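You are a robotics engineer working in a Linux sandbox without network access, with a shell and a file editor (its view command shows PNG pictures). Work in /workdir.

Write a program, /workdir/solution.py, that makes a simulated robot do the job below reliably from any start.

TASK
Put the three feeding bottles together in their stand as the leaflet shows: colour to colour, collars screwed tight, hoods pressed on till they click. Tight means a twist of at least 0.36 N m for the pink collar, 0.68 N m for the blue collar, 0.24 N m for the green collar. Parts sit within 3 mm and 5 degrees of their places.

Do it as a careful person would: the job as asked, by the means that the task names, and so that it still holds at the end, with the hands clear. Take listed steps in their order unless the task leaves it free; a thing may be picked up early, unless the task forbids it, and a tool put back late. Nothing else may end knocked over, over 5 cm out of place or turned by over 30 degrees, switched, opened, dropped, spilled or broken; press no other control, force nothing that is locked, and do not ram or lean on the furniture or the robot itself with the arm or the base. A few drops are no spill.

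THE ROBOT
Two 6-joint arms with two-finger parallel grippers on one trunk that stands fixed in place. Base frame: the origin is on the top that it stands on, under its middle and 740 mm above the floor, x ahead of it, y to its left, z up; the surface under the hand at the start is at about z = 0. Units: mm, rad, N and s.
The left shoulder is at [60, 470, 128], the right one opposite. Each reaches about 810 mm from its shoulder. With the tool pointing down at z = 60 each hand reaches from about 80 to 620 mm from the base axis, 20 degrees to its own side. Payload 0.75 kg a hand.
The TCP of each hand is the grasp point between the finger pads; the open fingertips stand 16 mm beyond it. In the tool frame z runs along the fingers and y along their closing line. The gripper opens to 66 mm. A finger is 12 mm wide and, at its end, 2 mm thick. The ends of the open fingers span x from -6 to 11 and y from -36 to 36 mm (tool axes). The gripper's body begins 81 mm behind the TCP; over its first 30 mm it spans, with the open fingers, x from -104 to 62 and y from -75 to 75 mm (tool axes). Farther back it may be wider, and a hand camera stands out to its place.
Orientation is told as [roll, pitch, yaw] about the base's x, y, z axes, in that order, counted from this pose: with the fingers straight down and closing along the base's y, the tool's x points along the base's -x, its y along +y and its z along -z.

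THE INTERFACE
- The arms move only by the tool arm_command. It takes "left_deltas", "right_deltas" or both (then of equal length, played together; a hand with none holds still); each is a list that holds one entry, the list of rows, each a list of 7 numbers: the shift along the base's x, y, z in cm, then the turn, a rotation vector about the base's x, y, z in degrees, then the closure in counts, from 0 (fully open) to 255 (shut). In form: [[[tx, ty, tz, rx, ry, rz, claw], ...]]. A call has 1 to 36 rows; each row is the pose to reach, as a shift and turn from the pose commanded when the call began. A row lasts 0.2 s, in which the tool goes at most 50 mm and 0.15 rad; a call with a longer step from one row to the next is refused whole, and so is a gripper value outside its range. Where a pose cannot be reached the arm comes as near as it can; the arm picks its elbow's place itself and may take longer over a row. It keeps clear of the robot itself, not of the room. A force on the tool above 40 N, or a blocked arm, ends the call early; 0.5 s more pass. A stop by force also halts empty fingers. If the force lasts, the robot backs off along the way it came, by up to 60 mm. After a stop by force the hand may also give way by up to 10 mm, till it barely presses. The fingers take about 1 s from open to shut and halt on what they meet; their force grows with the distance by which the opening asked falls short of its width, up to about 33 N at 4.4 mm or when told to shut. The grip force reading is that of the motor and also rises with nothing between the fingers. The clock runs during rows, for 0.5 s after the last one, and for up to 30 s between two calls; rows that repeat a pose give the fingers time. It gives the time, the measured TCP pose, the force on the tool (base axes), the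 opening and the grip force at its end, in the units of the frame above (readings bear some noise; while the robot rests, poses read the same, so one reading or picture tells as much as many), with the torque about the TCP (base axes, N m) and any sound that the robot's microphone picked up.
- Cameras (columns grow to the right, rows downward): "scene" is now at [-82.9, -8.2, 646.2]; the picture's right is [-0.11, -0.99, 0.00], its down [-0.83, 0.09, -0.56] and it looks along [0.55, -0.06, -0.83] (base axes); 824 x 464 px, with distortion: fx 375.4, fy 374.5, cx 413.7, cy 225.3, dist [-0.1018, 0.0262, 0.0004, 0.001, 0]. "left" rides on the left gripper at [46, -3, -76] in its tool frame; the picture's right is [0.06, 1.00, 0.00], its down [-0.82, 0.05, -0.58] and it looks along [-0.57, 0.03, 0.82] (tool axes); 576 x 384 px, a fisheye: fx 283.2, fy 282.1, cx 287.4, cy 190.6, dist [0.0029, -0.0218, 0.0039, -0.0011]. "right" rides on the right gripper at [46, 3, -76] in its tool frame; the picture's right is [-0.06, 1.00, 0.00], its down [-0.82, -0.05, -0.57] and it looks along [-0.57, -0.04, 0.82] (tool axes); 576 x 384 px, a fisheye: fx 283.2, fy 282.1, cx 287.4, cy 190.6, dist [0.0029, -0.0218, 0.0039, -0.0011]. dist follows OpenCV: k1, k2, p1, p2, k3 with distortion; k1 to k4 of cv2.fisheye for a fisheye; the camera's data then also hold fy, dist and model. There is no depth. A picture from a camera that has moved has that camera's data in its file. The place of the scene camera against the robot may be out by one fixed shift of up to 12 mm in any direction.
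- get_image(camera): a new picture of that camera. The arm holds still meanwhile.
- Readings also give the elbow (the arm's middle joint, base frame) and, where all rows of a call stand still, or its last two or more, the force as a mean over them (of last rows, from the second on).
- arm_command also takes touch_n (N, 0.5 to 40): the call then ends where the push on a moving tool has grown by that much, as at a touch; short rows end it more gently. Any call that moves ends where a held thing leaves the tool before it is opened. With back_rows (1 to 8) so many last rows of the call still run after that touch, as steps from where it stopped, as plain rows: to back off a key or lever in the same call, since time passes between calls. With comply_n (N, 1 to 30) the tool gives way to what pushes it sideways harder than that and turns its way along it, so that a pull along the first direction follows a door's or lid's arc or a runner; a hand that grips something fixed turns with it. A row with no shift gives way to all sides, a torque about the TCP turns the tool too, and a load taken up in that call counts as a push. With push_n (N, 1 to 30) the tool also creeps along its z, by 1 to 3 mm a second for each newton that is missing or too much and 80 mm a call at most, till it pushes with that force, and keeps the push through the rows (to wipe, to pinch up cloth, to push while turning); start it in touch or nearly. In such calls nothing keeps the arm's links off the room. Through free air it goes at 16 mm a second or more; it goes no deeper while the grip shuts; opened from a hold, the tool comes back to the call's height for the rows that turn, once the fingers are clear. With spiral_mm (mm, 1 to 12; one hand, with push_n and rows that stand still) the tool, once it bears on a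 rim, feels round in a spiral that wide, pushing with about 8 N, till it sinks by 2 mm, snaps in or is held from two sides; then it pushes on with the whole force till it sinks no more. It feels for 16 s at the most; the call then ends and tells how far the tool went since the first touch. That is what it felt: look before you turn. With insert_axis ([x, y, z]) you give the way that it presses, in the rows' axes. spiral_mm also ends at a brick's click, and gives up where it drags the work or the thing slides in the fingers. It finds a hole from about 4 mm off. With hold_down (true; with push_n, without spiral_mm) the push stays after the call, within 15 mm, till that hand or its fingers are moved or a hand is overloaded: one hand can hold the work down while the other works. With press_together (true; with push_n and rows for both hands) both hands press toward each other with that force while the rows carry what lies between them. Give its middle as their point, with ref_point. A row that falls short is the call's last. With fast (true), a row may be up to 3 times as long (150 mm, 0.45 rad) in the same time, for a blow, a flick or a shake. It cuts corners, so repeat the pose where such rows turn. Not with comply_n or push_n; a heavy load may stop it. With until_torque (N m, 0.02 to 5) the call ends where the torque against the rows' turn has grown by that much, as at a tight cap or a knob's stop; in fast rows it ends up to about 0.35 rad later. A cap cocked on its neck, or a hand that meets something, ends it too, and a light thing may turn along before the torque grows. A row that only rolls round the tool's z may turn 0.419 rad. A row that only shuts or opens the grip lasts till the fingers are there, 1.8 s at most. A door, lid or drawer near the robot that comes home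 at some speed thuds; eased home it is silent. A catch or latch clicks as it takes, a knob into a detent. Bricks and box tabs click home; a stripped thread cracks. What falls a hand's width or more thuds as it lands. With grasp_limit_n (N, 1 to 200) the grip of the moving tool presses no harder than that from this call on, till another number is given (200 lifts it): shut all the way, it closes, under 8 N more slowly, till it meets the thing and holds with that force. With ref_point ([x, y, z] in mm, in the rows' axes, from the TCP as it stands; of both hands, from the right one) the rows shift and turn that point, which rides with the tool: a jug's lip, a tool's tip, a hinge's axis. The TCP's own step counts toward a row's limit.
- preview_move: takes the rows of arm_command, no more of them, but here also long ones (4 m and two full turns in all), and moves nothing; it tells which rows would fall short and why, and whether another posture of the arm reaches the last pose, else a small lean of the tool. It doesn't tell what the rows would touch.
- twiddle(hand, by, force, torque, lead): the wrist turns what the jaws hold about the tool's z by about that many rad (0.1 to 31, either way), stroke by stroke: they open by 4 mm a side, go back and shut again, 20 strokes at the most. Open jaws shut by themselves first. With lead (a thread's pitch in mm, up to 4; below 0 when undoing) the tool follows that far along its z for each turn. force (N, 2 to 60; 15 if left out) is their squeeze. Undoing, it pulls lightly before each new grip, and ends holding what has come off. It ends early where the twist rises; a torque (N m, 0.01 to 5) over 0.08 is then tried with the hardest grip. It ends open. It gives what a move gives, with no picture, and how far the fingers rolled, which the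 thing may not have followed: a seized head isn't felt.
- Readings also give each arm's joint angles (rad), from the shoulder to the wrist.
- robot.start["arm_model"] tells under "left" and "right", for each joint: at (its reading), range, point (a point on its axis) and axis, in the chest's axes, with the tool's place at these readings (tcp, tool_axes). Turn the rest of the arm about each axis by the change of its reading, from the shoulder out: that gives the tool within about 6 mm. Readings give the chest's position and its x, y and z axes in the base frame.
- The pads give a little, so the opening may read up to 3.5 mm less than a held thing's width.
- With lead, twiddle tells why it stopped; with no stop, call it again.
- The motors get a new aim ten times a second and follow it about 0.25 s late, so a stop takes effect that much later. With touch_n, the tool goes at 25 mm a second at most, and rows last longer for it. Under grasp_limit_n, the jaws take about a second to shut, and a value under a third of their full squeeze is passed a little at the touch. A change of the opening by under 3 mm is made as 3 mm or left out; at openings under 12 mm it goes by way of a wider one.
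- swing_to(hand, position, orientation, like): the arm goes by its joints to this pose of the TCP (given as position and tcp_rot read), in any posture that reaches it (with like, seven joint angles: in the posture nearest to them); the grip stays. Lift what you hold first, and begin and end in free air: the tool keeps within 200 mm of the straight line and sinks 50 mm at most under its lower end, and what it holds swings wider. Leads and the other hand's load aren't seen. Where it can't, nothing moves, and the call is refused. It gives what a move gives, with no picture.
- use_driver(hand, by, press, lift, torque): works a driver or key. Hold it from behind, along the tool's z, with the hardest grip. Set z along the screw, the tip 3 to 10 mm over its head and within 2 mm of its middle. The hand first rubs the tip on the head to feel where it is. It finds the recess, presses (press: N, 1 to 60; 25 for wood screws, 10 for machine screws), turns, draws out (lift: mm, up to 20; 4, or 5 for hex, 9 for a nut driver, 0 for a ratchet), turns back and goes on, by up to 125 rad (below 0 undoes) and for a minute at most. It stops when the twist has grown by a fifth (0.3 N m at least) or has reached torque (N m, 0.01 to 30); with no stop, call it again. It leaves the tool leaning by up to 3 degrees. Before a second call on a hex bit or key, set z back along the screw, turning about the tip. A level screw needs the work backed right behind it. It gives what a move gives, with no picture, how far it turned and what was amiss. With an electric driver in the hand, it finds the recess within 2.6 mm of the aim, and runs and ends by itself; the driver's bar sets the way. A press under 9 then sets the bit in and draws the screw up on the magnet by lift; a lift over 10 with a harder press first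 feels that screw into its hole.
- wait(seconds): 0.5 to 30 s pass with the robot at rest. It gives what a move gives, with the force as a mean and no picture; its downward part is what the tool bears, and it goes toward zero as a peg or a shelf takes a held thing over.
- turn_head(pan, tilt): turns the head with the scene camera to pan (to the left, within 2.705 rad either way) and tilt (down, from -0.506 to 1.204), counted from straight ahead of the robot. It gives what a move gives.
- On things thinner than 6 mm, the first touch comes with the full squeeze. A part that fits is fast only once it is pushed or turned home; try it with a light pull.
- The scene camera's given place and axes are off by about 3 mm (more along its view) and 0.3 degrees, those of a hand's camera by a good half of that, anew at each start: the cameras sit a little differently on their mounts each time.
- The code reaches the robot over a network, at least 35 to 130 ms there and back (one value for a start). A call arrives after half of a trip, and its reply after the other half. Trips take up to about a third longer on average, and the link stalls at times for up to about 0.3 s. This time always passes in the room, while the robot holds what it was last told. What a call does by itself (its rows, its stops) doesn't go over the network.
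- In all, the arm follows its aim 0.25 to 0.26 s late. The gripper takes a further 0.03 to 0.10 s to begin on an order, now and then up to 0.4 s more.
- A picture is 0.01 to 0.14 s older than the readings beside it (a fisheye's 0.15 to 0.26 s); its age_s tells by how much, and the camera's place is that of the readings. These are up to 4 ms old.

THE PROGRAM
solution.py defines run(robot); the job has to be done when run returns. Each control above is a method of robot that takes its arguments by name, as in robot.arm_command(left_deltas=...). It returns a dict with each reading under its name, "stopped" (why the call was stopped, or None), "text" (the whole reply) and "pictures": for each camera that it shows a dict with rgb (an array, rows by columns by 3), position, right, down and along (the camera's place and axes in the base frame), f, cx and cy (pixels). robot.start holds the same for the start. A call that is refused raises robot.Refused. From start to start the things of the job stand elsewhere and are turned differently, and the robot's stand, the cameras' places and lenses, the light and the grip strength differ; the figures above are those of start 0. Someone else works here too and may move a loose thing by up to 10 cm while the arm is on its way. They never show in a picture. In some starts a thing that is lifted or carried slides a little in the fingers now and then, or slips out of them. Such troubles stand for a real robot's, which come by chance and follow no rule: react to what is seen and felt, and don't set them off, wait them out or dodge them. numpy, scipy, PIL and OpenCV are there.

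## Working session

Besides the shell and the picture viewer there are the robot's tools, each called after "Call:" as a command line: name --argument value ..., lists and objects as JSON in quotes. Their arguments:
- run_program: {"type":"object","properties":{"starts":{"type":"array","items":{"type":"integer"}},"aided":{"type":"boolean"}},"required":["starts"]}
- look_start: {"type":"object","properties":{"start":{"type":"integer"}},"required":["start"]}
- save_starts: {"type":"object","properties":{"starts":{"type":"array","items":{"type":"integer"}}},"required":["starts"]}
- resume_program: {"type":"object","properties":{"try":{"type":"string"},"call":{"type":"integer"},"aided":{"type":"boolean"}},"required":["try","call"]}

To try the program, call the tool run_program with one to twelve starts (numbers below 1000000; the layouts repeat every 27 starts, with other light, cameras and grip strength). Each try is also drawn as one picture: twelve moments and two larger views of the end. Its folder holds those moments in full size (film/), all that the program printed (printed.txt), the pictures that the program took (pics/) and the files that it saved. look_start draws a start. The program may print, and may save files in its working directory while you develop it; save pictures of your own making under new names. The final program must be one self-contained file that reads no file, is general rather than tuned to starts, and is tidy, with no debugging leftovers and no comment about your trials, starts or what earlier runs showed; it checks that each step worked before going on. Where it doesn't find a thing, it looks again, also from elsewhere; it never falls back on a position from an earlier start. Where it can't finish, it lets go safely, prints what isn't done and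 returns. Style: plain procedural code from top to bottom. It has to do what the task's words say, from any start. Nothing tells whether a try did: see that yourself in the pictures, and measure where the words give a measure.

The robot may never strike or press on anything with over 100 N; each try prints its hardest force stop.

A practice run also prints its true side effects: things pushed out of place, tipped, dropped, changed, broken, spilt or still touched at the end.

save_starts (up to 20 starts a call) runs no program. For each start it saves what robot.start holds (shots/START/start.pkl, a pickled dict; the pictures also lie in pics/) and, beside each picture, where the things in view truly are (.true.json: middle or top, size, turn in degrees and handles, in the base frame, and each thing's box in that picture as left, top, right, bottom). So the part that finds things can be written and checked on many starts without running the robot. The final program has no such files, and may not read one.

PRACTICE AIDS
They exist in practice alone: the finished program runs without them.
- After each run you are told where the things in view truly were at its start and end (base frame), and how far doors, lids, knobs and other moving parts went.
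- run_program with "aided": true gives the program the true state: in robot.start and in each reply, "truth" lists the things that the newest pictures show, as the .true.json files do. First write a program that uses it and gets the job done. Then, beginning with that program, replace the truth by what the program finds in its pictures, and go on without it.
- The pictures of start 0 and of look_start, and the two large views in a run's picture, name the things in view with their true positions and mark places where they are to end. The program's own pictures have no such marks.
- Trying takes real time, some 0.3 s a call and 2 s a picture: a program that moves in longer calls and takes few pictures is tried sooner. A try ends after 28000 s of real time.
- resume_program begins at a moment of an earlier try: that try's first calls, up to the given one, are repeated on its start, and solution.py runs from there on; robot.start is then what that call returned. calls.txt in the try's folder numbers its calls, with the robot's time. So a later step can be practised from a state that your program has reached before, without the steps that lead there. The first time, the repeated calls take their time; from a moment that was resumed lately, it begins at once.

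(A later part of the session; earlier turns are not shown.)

Call:
run_program --starts '[10,11,43,44,45,46,47,48,49,50,51,52]' --aided true

```text
start 10: the program ran to its end; ended at 1000 s after 719 calls; force stops 0; side effects: none; picture: runs/022_start10/film.png
truly, at the start (base frame, mm): bottle stand middle [470.0, -152.0, 24.0], turned -1.0 degrees; pink feeding bottle middle [405.0, 276.0, 71.0], turned -11.0 degrees; latex teat middle [602.0, -310.0, 31.0], turned 90.0 degrees; blue feeding bottle middle [420.0, -371.0, 71.0], turned 170.0 degrees; latex teat middle [673.0, -298.0, 23.0], turned 49.0 degrees; green feeding bottle middle [362.0, -264.0, 71.0], turned 156.0 degrees; latex teat middle [383.0, 50.0, 31.0], turned 110.0 degrees; pink collar middle [635.0, -18.0, 20.0], turned -45.0 degrees; pink hood middle [567.0, -443.0, 29.0], turned -146.0 degrees; blue collar middle [549.0, 211.0, 20.0], turned 133.0 degrees; blue hood middle [531.0, 303.0, 29.0], turned 18.0 degrees; green collar middle [437.0, -46.0, 20.0], turned 125.0 degrees; green hood middle [620.0, 99.0, 32.0], turned -153.0 degrees; bottle leaflet middle [203.0, -17.0, 133.0], turned 92.0 degrees; bottle mat middle [502.0, -70.0, 4.0], turned 90.0 degrees; orange t-shirt middle [313.0, 458.0, 32.0], its own corners (two of the hem, then the upper outer ends) [[317.0, 379.0, 1.0], [309.0, 451.0, 1.0], [411.0, 507.0, 1.0], [236.0, 403.0, 1.0]], the middle of its top edge [336.0, 542.0, 5.0], 20% lying open
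truly, at the end (base frame, mm): bottle stand middle [445.0, -112.0, 24.0], turned -156.0 degrees; pink feeding bottle middle [524.0, -77.0, 81.0], turned -56.0 degrees; blue feeding bottle middle [446.0, -112.0, 81.0], turned 158.0 degrees; green feeding bottle middle [369.0, -147.0, 81.0], turned 159.0 degrees; pink collar middle [524.0, -77.0, 141.0], turned -150.0 degrees; pink hood middle [524.0, -77.0, 170.0], turned -172.0 degrees; blue collar middle [446.0, -112.0, 141.0], turned -13.0 degrees; blue hood middle [446.0, -112.0, 170.0], turned -124.0 degrees; green collar middle [369.0, -147.0, 141.0], turned 17.0 degrees; green hood middle [369.0, -147.0, 170.0], turned -163.0 degrees; orange t-shirt middle [313.0, 458.0, 32.0], its own corners (two of the hem, then the upper outer ends) [[317.0, 379.0, 1.0], [309.0, 451.0, 1.0], [411.0, 507.0, 1.0], [236.0, 403.0, 1.0]], the middle of its top edge [336.0, 542.0, 5.0], 20% lying open
setbacks 1 bugs 0 undone 0

start 11: the program ran to its end; ended at 936 s after 648 calls; force stops 0; side effects: none; picture: runs/022_start11/film.png
truly, at the start (base frame, mm): bottle stand middle [462.0, -67.0, 24.0], turned 173.0 degrees; pink feeding bottle middle [442.0, 259.0, 71.0], turned -146.0 degrees; latex teat middle [602.0, -260.0, 31.0], turned 90.0 degrees; blue feeding bottle middle [375.0, -433.0, 63.0], turned -12.0 degrees; latex teat middle [670.0, -241.0, 24.0], turned -178.0 degrees; green feeding bottle middle [520.0, -251.0, 71.0], turned 1.0 degrees; latex teat middle [680.0, -124.0, 23.0], turned -99.0 degrees; pink collar middle [514.0, 142.0, 20.0], turned -86.0 degrees; pink hood middle [510.0, -384.0, 30.0], turned -116.0 degrees; blue collar middle [649.0, 213.0, 20.0], turned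 -136.0 degrees; blue hood middle [536.0, 339.0, 31.0], turned 60.0 degrees; green collar middle [670.0, 28.0, 16.0], turned -92.0 degrees; green hood middle [367.0, 131.0, 32.0], turned -129.0 degrees; bottle leaflet middle [210.0, -22.0, 133.0], turned 88.0 degrees; bottle mat middle [502.0, -20.0, 4.0], turned 90.0 degrees; orange t-shirt middle [313.0, 508.0, 32.0], its own corners (two of the hem, then the upper outer ends) [[317.0, 429.0, 1.0], [309.0, 501.0, 1.0], [411.0, 557.0, 1.0], [236.0, 453.0, 1.0]], the middle of its top edge [336.0, 592.0, 5.0], 20% lying open
truly, at the end (base frame, mm): bottle stand middle [464.0, -67.0, 24.0], turned 173.0 degrees; pink feeding bottle middle [549.0, -76.0, 81.0], turned 148.0 degrees; blue feeding bottle middle [465.0, -66.0, 81.0], turned -18.0 degrees; green feeding bottle middle [380.0, -56.0, 81.0], turned 0.0 degrees; pink collar middle [549.0, -76.0, 141.0], turned -46.0 degrees; pink hood middle [549.0, -76.0, 170.0], turned -85.0 degrees; blue collar middle [465.0, -66.0, 141.0], turned 56.0 degrees; blue hood middle [465.0, -66.0, 170.0], turned -80.0 degrees; green collar middle [380.0, -56.0, 141.0], turned 133.0 degrees; green hood middle [380.0, -56.0, 170.0], turned -45.0 degrees; orange t-shirt middle [313.0, 508.0, 32.0], its own corners (two of the hem, then the upper outer ends) [[317.0, 429.0, 1.0], [309.0, 501.0, 1.0], [411.0, 557.0, 1.0], [236.0, 453.0, 1.0]], the middle of its top edge [336.0, 592.0, 5.0], 20% lying open
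setbacks 0 bugs 0 undone 0

start 43: the program ran to its end; ended at 941 s after 706 calls; force stops 0; side effects: none; picture: runs/022_start43/film.png
truly, at the start (base frame, mm): bottle stand middle [465.0, -19.0, 24.0], turned 90.0 degrees; pink feeding bottle middle [424.0, 312.0, 71.0], turned 74.0 degrees; latex teat middle [601.0, -259.0, 31.0], turned 90.0 degrees; blue feeding bottle middle [377.0, -423.0, 63.0], turned 79.0 degrees; latex teat middle [647.0, 16.0, 31.0], turned -69.0 degrees; green feeding bottle middle [382.0, -249.0, 71.0], turned 130.0 degrees; latex teat middle [378.0, -124.0, 31.0], turned -91.0 degrees; pink collar middle [500.0, 158.0, 20.0], turned 17.0 degrees; pink hood middle [588.0, -384.0, 30.0], turned -65.0 degrees; blue collar middle [633.0, 284.0, 20.0], turned 126.0 degrees; blue hood middle [541.0, 275.0, 32.0], turned 132.0 degrees; green collar middle [661.0, -65.0, 17.0], turned 2.0 degrees; green hood middle [367.0, 135.0, 32.0], turned 15.0 degrees; bottle leaflet middle [193.0, 9.0, 133.0], turned 97.0 degrees; bottle mat middle [500.0, -19.0, 4.0], turned 90.0 degrees; orange t-shirt middle [313.0, 508.0, 32.0], its own corners (two of the hem, then the upper outer ends) [[317.0, 429.0, 1.0], [309.0, 501.0, 1.0], [411.0, 557.0, 1.0], [236.0, 453.0, 1.0]], the middle of its top edge [336.0, 592.0, 5.0], 20% lying open
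truly, at the end (base frame, mm): bottle stand middle [448.0, -34.0, 24.0], turned 171.0 degrees; pink feeding bottle middle [532.0, -46.0, 81.0], turned 26.0 degrees; blue feeding bottle middle [449.0, -33.0, 81.0], turned 76.0 degrees; green feeding bottle middle [365.0, -19.0, 81.0], turned 124.0 degrees; pink collar middle [532.0, -46.0, 141.0], turned -78.0 degrees; pink hood middle [532.0, -46.0, 170.0], turned -53.0 degrees; blue collar middle [449.0, -33.0, 141.0], turned 79.0 degrees; blue hood middle [449.0, -33.0, 170.0], turned 99.0 degrees; green collar middle [365.0, -19.0, 141.0], turned -54.0 degrees; green hood middle [365.0, -19.0, 170.0], turned 110.0 degrees; orange t-shirt middle [313.0, 508.0, 32.0], its own corners (two of the hem, then the upper outer ends) [[317.0, 429.0, 1.0], [309.0, 501.0, 1.0], [411.0, 557.0, 1.0], [236.0, 453.0, 1.0]], the middle of its top edge [336.0, 592.0, 5.0], 20% lying open
setbacks 1 bugs 0 undone 0

start 44: the program ran to its end; ended at 999 s after 677 calls; force stops 0; side effects: none; picture: runs/022_start44/film.png
truly, at the start (base frame, mm): bottle stand middle [467.0, -20.0, 24.0], turned 90.0 degrees; pink feeding bottle middle [480.0, 273.0, 71.0], turned -151.0 degrees; latex teat middle [602.0, -260.0, 31.0], turned 90.0 degrees; blue feeding bottle middle [434.0, -467.0, 27.0], turned 178.0 degrees; latex teat middle [620.0, -80.0, 31.0], turned 21.0 degrees; green feeding bottle middle [369.0, -115.0, 71.0], turned -132.0 degrees; latex teat middle [375.0, 95.0, 31.0], turned 157.0 degrees; pink collar middle [655.0, 53.0, 19.0], turned -163.0 degrees; pink hood middle [506.0, -287.0, 32.0], turned 93.0 degrees; blue collar middle [668.0, 258.0, 17.0], turned -48.0 degrees;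 blue hood middle [523.0, 378.0, 24.0], turned -85.0 degrees; green collar middle [541.0, -216.0, 20.0], turned 1.0 degrees; green hood middle [376.0, 181.0, 32.0], turned -2.0 degrees; bottle leaflet middle [205.0, -36.0, 133.0], turned 88.0 degrees; bottle mat middle [502.0, -20.0, 4.0], turned 90.0 degrees; orange t-shirt middle [313.0, 508.0, 32.0], its own corners (two of the hem, then the upper outer ends) [[317.0, 429.0, 1.0], [309.0, 501.0, 1.0], [411.0, 557.0, 1.0], [236.0, 453.0, 1.0]], the middle of its top edge [336.0, 592.0, 5.0], 20% lying open
truly, at the end (base frame, mm): bottle stand middle [447.0, -38.0, 23.0], turned 172.0 degrees; pink feeding bottle middle [531.0, -47.0, 80.0], turned 150.0 degrees; blue feeding bottle middle [448.0, -37.0, 80.0], turned -75.0 degrees; green feeding bottle middle [363.0, -25.0, 79.0], turned -121.0 degrees; pink collar middle [531.0, -47.0, 141.0], turned 77.0 degrees; pink hood middle [530.0, -47.0, 170.0], turned 145.0 degrees; blue collar middle [447.0, -37.0, 140.0], turned 157.0 degrees; blue hood middle [447.0, -37.0, 169.0], turned 161.0 degrees; green collar middle [362.0, -25.0, 139.0], turned -103.0 degrees; green hood middle [362.0, -25.0, 168.0], turned 96.0 degrees; orange t-shirt middle [313.0, 508.0, 32.0], its own corners (two of the hem, then the upper outer ends) [[317.0, 429.0, 1.0], [309.0, 501.0, 1.0], [411.0, 557.0, 1.0], [236.0, 453.0, 1.0]], the middle of its top edge [336.0, 592.0, 5.0], 20% lying open; bottle leaflet middle [205.0, -36.0, 133.0], turned 88.0 degrees
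setbacks 2 bugs 0 undone 0

start 45: the program ran to its end; ended at 980 s after 654 calls; force stops 1, the hardest at 44 N; side effects: none; picture: runs/022_start45/film.png
truly, at the start (base frame, mm): bottle stand middle [467.0, -70.0, 24.0], turned 90.0 degrees; pink feeding bottle middle [409.0, 340.0, 63.0], turned 92.0 degrees; latex teat middle [564.0, -314.0, 31.0], turned 164.0 degrees; blue feeding bottle middle [475.0, -336.0, 71.0], turned -80.0 degrees; latex teat middle [569.0, -217.0, 31.0], turned 3.0 degrees; green feeding bottle middle [640.0, -88.0, 71.0], turned 79.0 degrees; latex teat middle [617.0, 38.0, 31.0], turned 168.0 degrees; pink collar middle [677.0, 138.0, 16.0], turned 6.0 degrees; pink hood middle [620.0, -399.0, 32.0], turned -159.0 degrees; blue collar middle [639.0, 235.0, 20.0], turned -166.0 degrees; blue hood middle [465.0, 207.0, 32.0], turned 176.0 degrees; green collar middle [491.0, -246.0, 20.0], turned 82.0 degrees; green hood middle [364.0, 102.0, 32.0], turned 84.0 degrees; bottle leaflet middle [211.0, 34.0, 133.0], turned 90.0 degrees; bottle mat middle [502.0, -70.0, 4.0], turned 90.0 degrees; orange t-shirt middle [313.0, 458.0, 32.0], its own corners (two of the hem, then the upper outer ends) [[317.0, 379.0, 1.0], [309.0, 451.0, 1.0], [411.0, 507.0, 1.0], [236.0, 403.0, 1.0]], the middle of its top edge [336.0, 542.0, 5.0], 20% lying open
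truly, at the end (base frame, mm): bottle stand middle [451.0, -36.0, 24.0], turned 167.0 degrees; pink feeding bottle middle [535.0, -55.0, 81.0], turned -39.0 degrees; blue feeding bottle middle [453.0, -35.0, 81.0], turned -81.0 degrees; green feeding bottle middle [370.0, -16.0, 81.0], turned 100.0 degrees; pink collar middle [535.0, -55.0, 141.0], turned -132.0 degrees; pink hood middle [535.0, -55.0, 170.0], turned -31.0 degrees; blue collar middle [453.0, -35.0, 141.0], turned -128.0 degrees; blue hood middle [453.0, -35.0, 170.0], turned -106.0 degrees; green collar middle [370.0, -16.0, 141.0], turned -131.0 degrees; green hood middle [370.0, -16.0, 170.0], turned 171.0 degrees; orange t-shirt middle [313.0, 458.0, 32.0], its own corners (two of the hem, then the upper outer ends) [[317.0, 379.0, 1.0], [309.0, 451.0, 1.0], [411.0, 507.0, 1.0], [236.0, 403.0, 1.0]], the middle of its top edge [336.0, 542.0, 5.0], 20% lying open; bottle leaflet middle [211.0, 34.0, 133.0], turned 90.0 degrees
setbacks 2 bugs 0 undone 0

start 46: the program ran to its end; ended at 1350 s after 959 calls; force stops 0; side effects: none; picture: runs/022_start46/film.png
truly, at the start (base frame, mm): bottle stand middle [467.0, -20.0, 24.0], turned 90.0 degrees; pink feeding bottle middle [502.0, 440.0, 27.0], turned -176.0 degrees; latex teat middle [602.0, -260.0, 31.0], turned 90.0 degrees; blue feeding bottle middle [426.0, -437.0, 63.0], turned -14.0 degrees; latex teat middle [366.0, -120.0, 31.0], turned 73.0 degrees; green feeding bottle middle [355.0, 61.0, 71.0], turned 20.0 degrees; latex teat middle [582.0, 207.0, 31.0], turned 48.0 degrees; pink collar middle [650.0, -4.0, 20.0], turned -47.0 degrees; pink hood middle [464.0, -286.0, 32.0], turned 177.0 degrees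; blue collar middle [595.0, 334.0, 19.0], turned 112.0 degrees; blue hood middle [490.0, 268.0, 32.0], turned 120.0 degrees; green collar middle [507.0, -215.0, 20.0], turned 90.0 degrees; green hood middle [355.0, 175.0, 32.0], turned -87.0 degrees; bottle leaflet middle [195.0, 35.0, 133.0], turned 86.0 degrees; bottle mat middle [502.0, -20.0, 4.0], turned 90.0 degrees; orange t-shirt middle [313.0, 508.0, 32.0], its own corners (two of the hem, then the upper outer ends) [[317.0, 429.0, 1.0], [309.0, 501.0, 1.0], [411.0, 557.0, 1.0], [236.0, 453.0, 1.0]], the middle of its top edge [336.0, 592.0, 5.0], 20% lying open
truly, at the end (base frame, mm): bottle stand middle [439.0, 38.0, 23.0], turned -167.0 degrees; pink feeding bottle middle [523.0, 56.0, 80.0], turned 169.0 degrees; latex teat middle [355.0, 19.0, 158.0], turned 99.0 degrees; blue feeding bottle middle [439.0, 37.0, 79.0], turned -1.0 degrees; green feeding bottle middle [357.0, 19.0, 79.0], turned 2.0 degrees; pink collar middle [522.0, 56.0, 141.0], turned 22.0 degrees; pink hood middle [522.0, 56.0, 170.0], turned -77.0 degrees; blue collar middle [439.0, 37.0, 140.0], turned -12.0 degrees; blue hood middle [438.0, 37.0, 170.0], turned -33.0 degrees; green collar middle [356.0, 19.0, 139.0], turned 58.0 degrees; green hood middle [492.0, 178.0, 32.0], turned -168.0 degrees; orange t-shirt middle [313.0, 508.0, 32.0], its own corners (two of the hem, then the upper outer ends) [[317.0, 429.0, 1.0], [309.0, 501.0, 1.0], [411.0, 557.0, 1.0], [236.0, 453.0, 1.0]], the middle of its top edge [336.0, 592.0, 5.0], 20% lying open; bottle leaflet middle [195.0, 35.0, 133.0], turned 86.0 degrees
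setbacks 13 bugs 0 undone 2

start 47: the program ran to its end; ended at 872 s after 691 calls; force stops 0; side effects: none; picture: runs/022_start47/film.png
truly, at the start (base frame, mm): bottle stand middle [467.0, -20.0, 24.0], turned 90.0 degrees; pink feeding bottle middle [412.0, 270.0, 71.0], turned 90.0 degrees; latex teat middle [602.0, -260.0, 31.0], turned 90.0 degrees; blue feeding bottle middle [395.0, -364.0, 71.0], turned -125.0 degrees; latex teat middle [649.0, -51.0, 31.0], turned -87.0 degrees; green feeding bottle middle [369.0, -128.0, 71.0], turned -1.0 degrees; latex teat middle [641.0, 62.0, 31.0], turned 109.0 degrees; pink collar middle [507.0, 175.0, 20.0], turned 90.0 degrees; pink hood middle [541.0, -431.0, 24.0], turned -2.0 degrees; blue collar middle [594.0, 293.0, 20.0], turned -89.0 degrees; blue hood middle [493.0, 298.0, 32.0], turned 32.0 degrees; green collar middle [457.0, -245.0, 20.0], turned 139.0 degrees; green hood middle [373.0, -30.0, 32.0], turned -66.0 degrees; bottle leaflet middle [199.0, -36.0, 133.0], turned 83.0 degrees; bottle mat middle [502.0, -20.0, 4.0], turned 90.0 degrees; orange t-shirt middle [313.0, 508.0, 32.0], its own corners (two of the hem, then the upper outer ends) [[317.0, 429.0, 1.0], [309.0, 501.0, 1.0], [411.0, 557.0, 1.0], [236.0, 453.0, 1.0]], the middle of its top edge [336.0, 592.0, 5.0], 20% lying open
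truly, at the end (base frame, mm): bottle stand middle [446.0, 63.0, 24.0], turned 167.0 degrees; pink feeding bottle middle [527.0, 20.0, 84.0], turned 28.0 degrees; blue feeding bottle middle [447.0, 63.0, 81.0], turned -149.0 degrees; green feeding bottle middle [365.0, 84.0, 81.0], turned 32.0 degrees; latex teat middle [499.0, -90.0, 21.0], turned -177.0 degrees; pink collar middle [507.0, 176.0, 20.0], turned 90.0 degrees; pink hood middle [541.0, -431.0, 24.0], turned -2.0 degrees; blue collar middle [447.0, 63.0, 141.0], turned 90.0 degrees; blue hood middle [447.0, 63.0, 170.0], turned -5.0 degrees; green collar middle [365.0, 84.0, 141.0], turned 121.0 degrees; green hood middle [365.0, 84.0, 170.0], turned -123.0 degrees; orange t-shirt middle [313.0, 508.0, 32.0], its own corners (two of the hem, then the upper outer ends) [[317.0, 429.0, 1.0], [309.0, 501.0, 1.0], [411.0, 557.0, 1.0], [236.0, 453.0, 1.0]], the middle of its top edge [336.0, 592.0, 5.0], 20% lying open; bottle leaflet middle [199.0, -36.0, 133.0], turned 83.0 degrees
setbacks 7 bugs 0 undone 3

start 48: the program ran to its end; ended at 1150 s after 823 calls; force stops 1, the hardest at 48 N; side effects: none; picture: runs/022_start48/film.png
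truly, at the start (base frame, mm): bottle stand middle [458.0, 3.0, 24.0], turned 15.0 degrees; pink feeding bottle middle [415.0, 287.0, 71.0], turned -152.0 degrees; latex teat middle [602.0, -260.0, 31.0], turned 90.0 degrees; blue feeding bottle middle [381.0, -472.0, 27.0], turned 0.0 degrees; latex teat middle [636.0, -114.0, 31.0], turned -57.0 degrees; green feeding bottle middle [448.0, -187.0, 71.0], turned -152.0 degrees; latex teat middle [637.0, 17.0, 31.0], turned 143.0 degrees; pink collar middle [507.0, 175.0, 20.0], turned 90.0 degrees; pink hood middle [523.0, -338.0, 32.0], turned -60.0 degrees; blue collar middle [600.0, 275.0, 20.0], turned 39.0 degrees; blue hood middle [513.0, 309.0, 32.0], turned -104.0 degrees; green collar middle [554.0, -172.0, 20.0], turned 43.0 degrees; green hood middle [381.0, 176.0, 32.0], turned -164.0 degrees; bottle leaflet middle [197.0, -40.0, 133.0], turned 92.0 degrees; bottle mat middle [502.0, -20.0, 4.0], turned 90.0 degrees
truly, at the end (base frame, mm): bottle stand middle [445.0, -42.0, 23.0], turned -11.0 degrees; pink feeding bottle middle [362.0, -26.0, 79.0], turned 93.0 degrees; blue feeding bottle middle [446.0, -42.0, 80.0], turned -67.0 degrees; green feeding bottle middle [528.0, -57.0, 80.0], turned -65.0 degrees; pink collar middle [361.0, -26.0, 139.0], turned 44.0 degrees; pink hood middle [361.0, -26.0, 168.0], turned -2.0 degrees; blue collar middle [445.0, -42.0, 140.0], turned -108.0 degrees; blue hood middle [445.0, -42.0, 169.0], turned -89.0 degrees; green collar middle [527.0, -57.0, 141.0], turned -21.0 degrees; green hood middle [527.0, -57.0, 170.0], turned 15.0 degrees; orange t-shirt middle [313.0, 508.0, 32.0], its own corners (two of the hem, then the upper outer ends) [[317.0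, 429.0, 1.0], [309.0, 501.0, 1.0], [411.0, 557.0, 1.0], [236.0, 453.0, 1.0]], the middle of its top edge [336.0, 592.0, 5.0], 20% lying open; bottle leaflet middle [197.0, -40.0, 133.0], turned 92.0 degrees
setbacks 9 bugs 0 undone 0

start 49: the program ran to its end; ended at 1384 s after 1098 calls; force stops 0; side effects: none; picture: runs/022_start49/film.png
truly, at the start (base frame, mm): bottle stand middle [469.0, -65.0, 24.0], turned 88.0 degrees; pink feeding bottle middle [509.0, 314.0, 63.0], turned 135.0 degrees; latex teat middle [596.0, -309.0, 31.0], turned 88.0 degrees; blue feeding bottle middle [413.0, -502.0, 27.0], turned 5.0 degrees; latex teat middle [666.0, -274.0, 26.0], turned 141.0 degrees; green feeding bottle middle [642.0, -157.0, 71.0], turned 123.0 degrees; latex teat middle [376.0, -49.0, 31.0], turned -140.0 degrees; pink collar middle [505.0, 112.0, 20.0], turned -168.0 degrees; pink hood middle [496.0, -438.0, 29.0], turned -36.0 degrees; blue collar middle [381.0, 279.0, 19.0], turned -6.0 degrees; blue hood middle [519.0, 223.0, 32.0], turned 88.0 degrees; green collar middle [634.0, -5.0, 20.0], turned 90.0 degrees; green hood middle [374.0, 105.0, 32.0], turned -170.0 degrees; bottle leaflet middle [200.0, -30.0, 133.0], turned 95.0 degrees; bottle mat middle [504.0, -66.0, 4.0], turned 88.0 degrees; orange t-shirt middle [313.0, 458.0, 32.0], its own corners (two of the hem, then the upper outer ends) [[317.0, 379.0, 1.0], [309.0, 451.0, 1.0], [411.0, 507.0, 1.0], [236.0, 403.0, 1.0]], the middle of its top edge [336.0, 542.0, 5.0], 20% lying open
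truly, at the end (base frame, mm): bottle stand middle [445.0, -112.0, 24.0], turned -159.0 degrees; pink feeding bottle middle [525.0, -81.0, 81.0], turned 57.0 degrees; blue feeding bottle middle [444.0, -111.0, 81.0], turned 109.0 degrees; latex teat middle [366.0, -143.0, 160.0], turned 149.0 degrees; green feeding bottle middle [366.0, -143.0, 81.0], turned 178.0 degrees; pink collar middle [525.0, -81.0, 141.0], turned 40.0 degrees; pink hood middle [525.0, -81.0, 170.0], turned -41.0 degrees; blue collar middle [444.0, -111.0, 141.0], turned 138.0 degrees; blue hood middle [444.0, -111.0, 170.0], turned 120.0 degrees; green collar middle [366.0, -143.0, 141.0], turned 19.0 degrees; green hood middle [462.0, 135.0, 32.0], turned -151.0 degrees; orange t-shirt middle [313.0, 458.0, 32.0], its own corners (two of the hem, then the upper outer ends) [[317.0, 379.0, 1.0], [309.0, 451.0, 1.0], [411.0, 507.0, 1.0], [236.0, 403.0, 1.0]], the middle of its top edge [336.0, 542.0, 5.0], 20% lying open
setbacks 10 bugs 0 undone 1

start 50: the program ran to its end; ended at 1295 s after 916 calls; force stops 1, the hardest at 43 N; side effects: none; picture: runs/022_start50/film.png
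truly, at the start (base frame, mm): bottle stand middle [432.0, -67.0, 24.0], turned -68.0 degrees; pink feeding bottle middle [412.0, 220.0, 71.0], turned 90.0 degrees; latex teat middle [602.0, -310.0, 31.0], turned 90.0 degrees; blue feeding bottle middle [378.0, -474.0, 63.0], turned -95.0 degrees; latex teat middle [666.0, -245.0, 27.0], turned 61.0 degrees; green feeding bottle middle [429.0, -297.0, 71.0], turned -4.0 degrees; latex teat middle [670.0, -19.0, 26.0], turned -176.0 degrees; pink collar middle [507.0, 125.0, 20.0], turned 90.0 degrees; pink hood middle [516.0, -428.0, 31.0], turned 166.0 degrees; blue collar middle [569.0, 256.0, 20.0], turned 118.0 degrees; blue hood middle [435.0, 304.0, 28.0], turned -150.0 degrees; green collar middle [523.0, -260.0, 20.0], turned 82.0 degrees; green hood middle [370.0, 124.0, 32.0], turned -64.0 degrees; bottle leaflet middle [203.0, -68.0, 133.0], turned 87.0 degrees; bottle mat middle [502.0, -70.0, 4.0], turned 90.0 degrees; orange t-shirt middle [313.0, 458.0, 32.0], its own corners (two of the hem, then the upper outer ends) [[317.0, 379.0, 1.0], [309.0, 451.0, 1.0], [411.0, 507.0, 1.0], [236.0, 403.0, 1.0]], the middle of its top edge [336.0, 542.0, 5.0], 20% lying open
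truly, at the end (base frame, mm): bottle stand middle [452.0, -40.0, 24.0], turned -6.0 degrees; pink feeding bottle middle [368.0, -29.0, 81.0], turned -16.0 degrees; blue feeding bottle middle [502.0, -7.0, 58.0], turned -70.0 degrees; green feeding bottle middle [537.0, -50.0, 81.0], turned 69.0 degrees; pink collar middle [368.0, -29.0, 141.0], turned 55.0 degrees; pink hood middle [368.0, -29.0, 170.0], turned 109.0 degrees; blue collar middle [545.0, 28.0, 35.0], turned -80.0 degrees; blue hood middle [575.0, 48.0, 35.0], turned -133.0 degrees; green collar middle [537.0, -50.0, 141.0], turned -97.0 degrees; green hood middle [537.0, -50.0, 170.0], turned -49.0 degrees; orange t-shirt middle [313.0, 458.0, 32.0], its own corners (two of the hem, then the upper outer ends) [[317.0, 379.0, 1.0], [309.0, 451.0, 1.0], [411.0, 507.0, 1.0], [236.0, 403.0, 1.0]], the middle of its top edge [336.0, 542.0, 5.0], 20% lying open; bottle leaflet middle [203.0, -68.0, 133.0], turned 87.0 degrees
setbacks 28 bugs 0 undone 1

start 51: the program ran to its end; ended at 580 s after 459 calls; force stops 3, the hardest at 47 N; side effects: none; picture: runs/022_start51/film.png
truly, at the start (base frame, mm): bottle stand middle [467.0, -70.0, 24.0], turned 90.0 degrees; pink feeding bottle middle [483.0, 215.0, 71.0], turned 120.0 degrees; latex teat middle [602.0, -310.0, 31.0], turned 90.0 degrees; blue feeding bottle middle [438.0, -344.0, 71.0], turned -99.0 degrees; latex teat middle [594.0, -198.0, 31.0], turned -26.0 degrees; green feeding bottle middle [514.0, -260.0, 71.0], turned -125.0 degrees; latex teat middle [670.0, -70.0, 26.0], turned -5.0 degrees; pink collar middle [642.0, 63.0, 20.0], turned -128.0 degrees; pink hood middle [562.0, -388.0, 32.0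], turned -169.0 degrees; blue collar middle [648.0, 250.0, 20.0], turned 80.0 degrees; blue hood middle [402.0, 298.0, 29.0], turned 175.0 degrees; green collar middle [359.0, -186.0, 20.0], turned -104.0 degrees; green hood middle [362.0, 39.0, 32.0], turned 146.0 degrees; bottle leaflet middle [198.0, 18.0, 133.0], turned 88.0 degrees; bottle mat middle [502.0, -70.0, 4.0], turned 90.0 degrees; orange t-shirt middle [313.0, 458.0, 32.0], its own corners (two of the hem, then the upper outer ends) [[317.0, 379.0, 1.0], [309.0, 451.0, 1.0], [411.0, 507.0, 1.0], [236.0, 403.0, 1.0]], the middle of its top edge [336.0, 542.0, 5.0], 20% lying open
truly, at the end (base frame, mm): bottle stand middle [466.0, -70.0, 24.0], turned 90.0 degrees; pink feeding bottle middle [467.0, -156.0, 81.0], turned -2.0 degrees; latex teat middle [466.0, 17.0, 160.0], turned -175.0 degrees; blue feeding bottle middle [466.0, -69.0, 81.0], turned -31.0 degrees; latex teat middle [468.0, -157.0, 160.0], turned -32.0 degrees; green feeding bottle middle [465.0, 16.0, 81.0], turned -158.0 degrees; latex teat middle [466.0, -69.0, 160.0], turned -7.0 degrees; pink collar middle [642.0, 63.0, 20.0], turned -128.0 degrees; pink hood middle [562.0, -388.0, 32.0], turned -169.0 degrees; blue collar middle [466.0, -69.0, 147.0], turned -15.0 degrees; blue hood middle [402.0, 299.0, 29.0], turned 175.0 degrees; green collar middle [465.0, 16.0, 141.0], turned 153.0 degrees; green hood middle [478.0, 5.0, 170.0], turned 170.0 degrees; orange t-shirt middle [313.0, 458.0, 32.0], its own corners (two of the hem, then the upper outer ends) [[317.0, 379.0, 1.0], [309.0, 451.0, 1.0], [411.0, 507.0, 1.0], [236.0, 403.0, 1.0]], the middle of its top edge [336.0, 542.0, 5.0], 20% lying open
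setbacks 17 bugs 0 undone 5

start 52: the program ran to its end; ended at 543 s after 401 calls; force stops 0; side effects: none; picture: runs/022_start52/film.png
truly, at the start (base frame, mm): bottle stand middle [474.0, -23.0, 24.0], turned 89.0 degrees; pink feeding bottle middle [425.0, 419.0, 27.0], turned -179.0 degrees; latex teat middle [606.0, -264.0, 31.0], turned 89.0 degrees; blue feeding bottle middle [266.0, -345.0, 27.0], turned -93.0 degrees; latex teat middle [378.0, -221.0, 31.0], turned 9.0 degrees; green feeding bottle middle [519.0, -219.0, 71.0], turned -80.0 degrees; latex teat middle [676.0, 205.0, 27.0], turned 170.0 degrees; pink collar middle [683.0, 56.0, 16.0], turned -81.0 degrees; pink hood middle [533.0, -381.0, 31.0], turned 38.0 degrees; blue collar middle [607.0, 309.0, 20.0], turned 154.0 degrees; blue hood middle [530.0, 273.0, 32.0], turned 177.0 degrees; green collar middle [667.0, -172.0, 17.0], turned -147.0 degrees; green hood middle [380.0, 114.0, 32.0], turned 0.0 degrees; bottle leaflet middle [198.0, -7.0, 133.0], turned 91.0 degrees; bottle mat middle [509.0, -23.0, 4.0], turned 89.0 degrees
truly, at the end (base frame, mm): bottle stand middle [460.0, -30.0, 24.0], turned 173.0 degrees; pink feeding bottle middle [545.0, -40.0, 81.0], turned -72.0 degrees; latex teat middle [606.0, -264.0, 31.0], turned 89.0 degrees; blue feeding bottle middle [266.0, -345.0, 27.0], turned -93.0 degrees; green feeding bottle middle [376.0, -19.0, 81.0], turned -85.0 degrees; latex teat middle [546.0, -41.0, 160.0], turned 133.0 degrees; pink collar middle [683.0, 56.0, 16.0], turned -81.0 degrees; pink hood middle [533.0, -382.0, 31.0], turned 38.0 degrees; blue collar middle [607.0, 309.0, 20.0], turned 154.0 degrees; blue hood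 middle [530.0, 273.0, 32.0], turned 177.0 degrees; green collar middle [376.0, -19.0, 141.0], turned 114.0 degrees; green hood middle [376.0, -19.0, 170.0], turned 44.0 degrees; orange t-shirt middle [313.0, 508.0, 32.0], its own corners (two of the hem, then the upper outer ends) [[317.0, 429.0, 1.0], [309.0, 501.0, 1.0], [411.0, 557.0, 1.0], [236.0, 453.0, 1.0]], the middle of its top edge [336.0, 592.0, 5.0], 20% lying open
setbacks 38 bugs 0 undone 6
```

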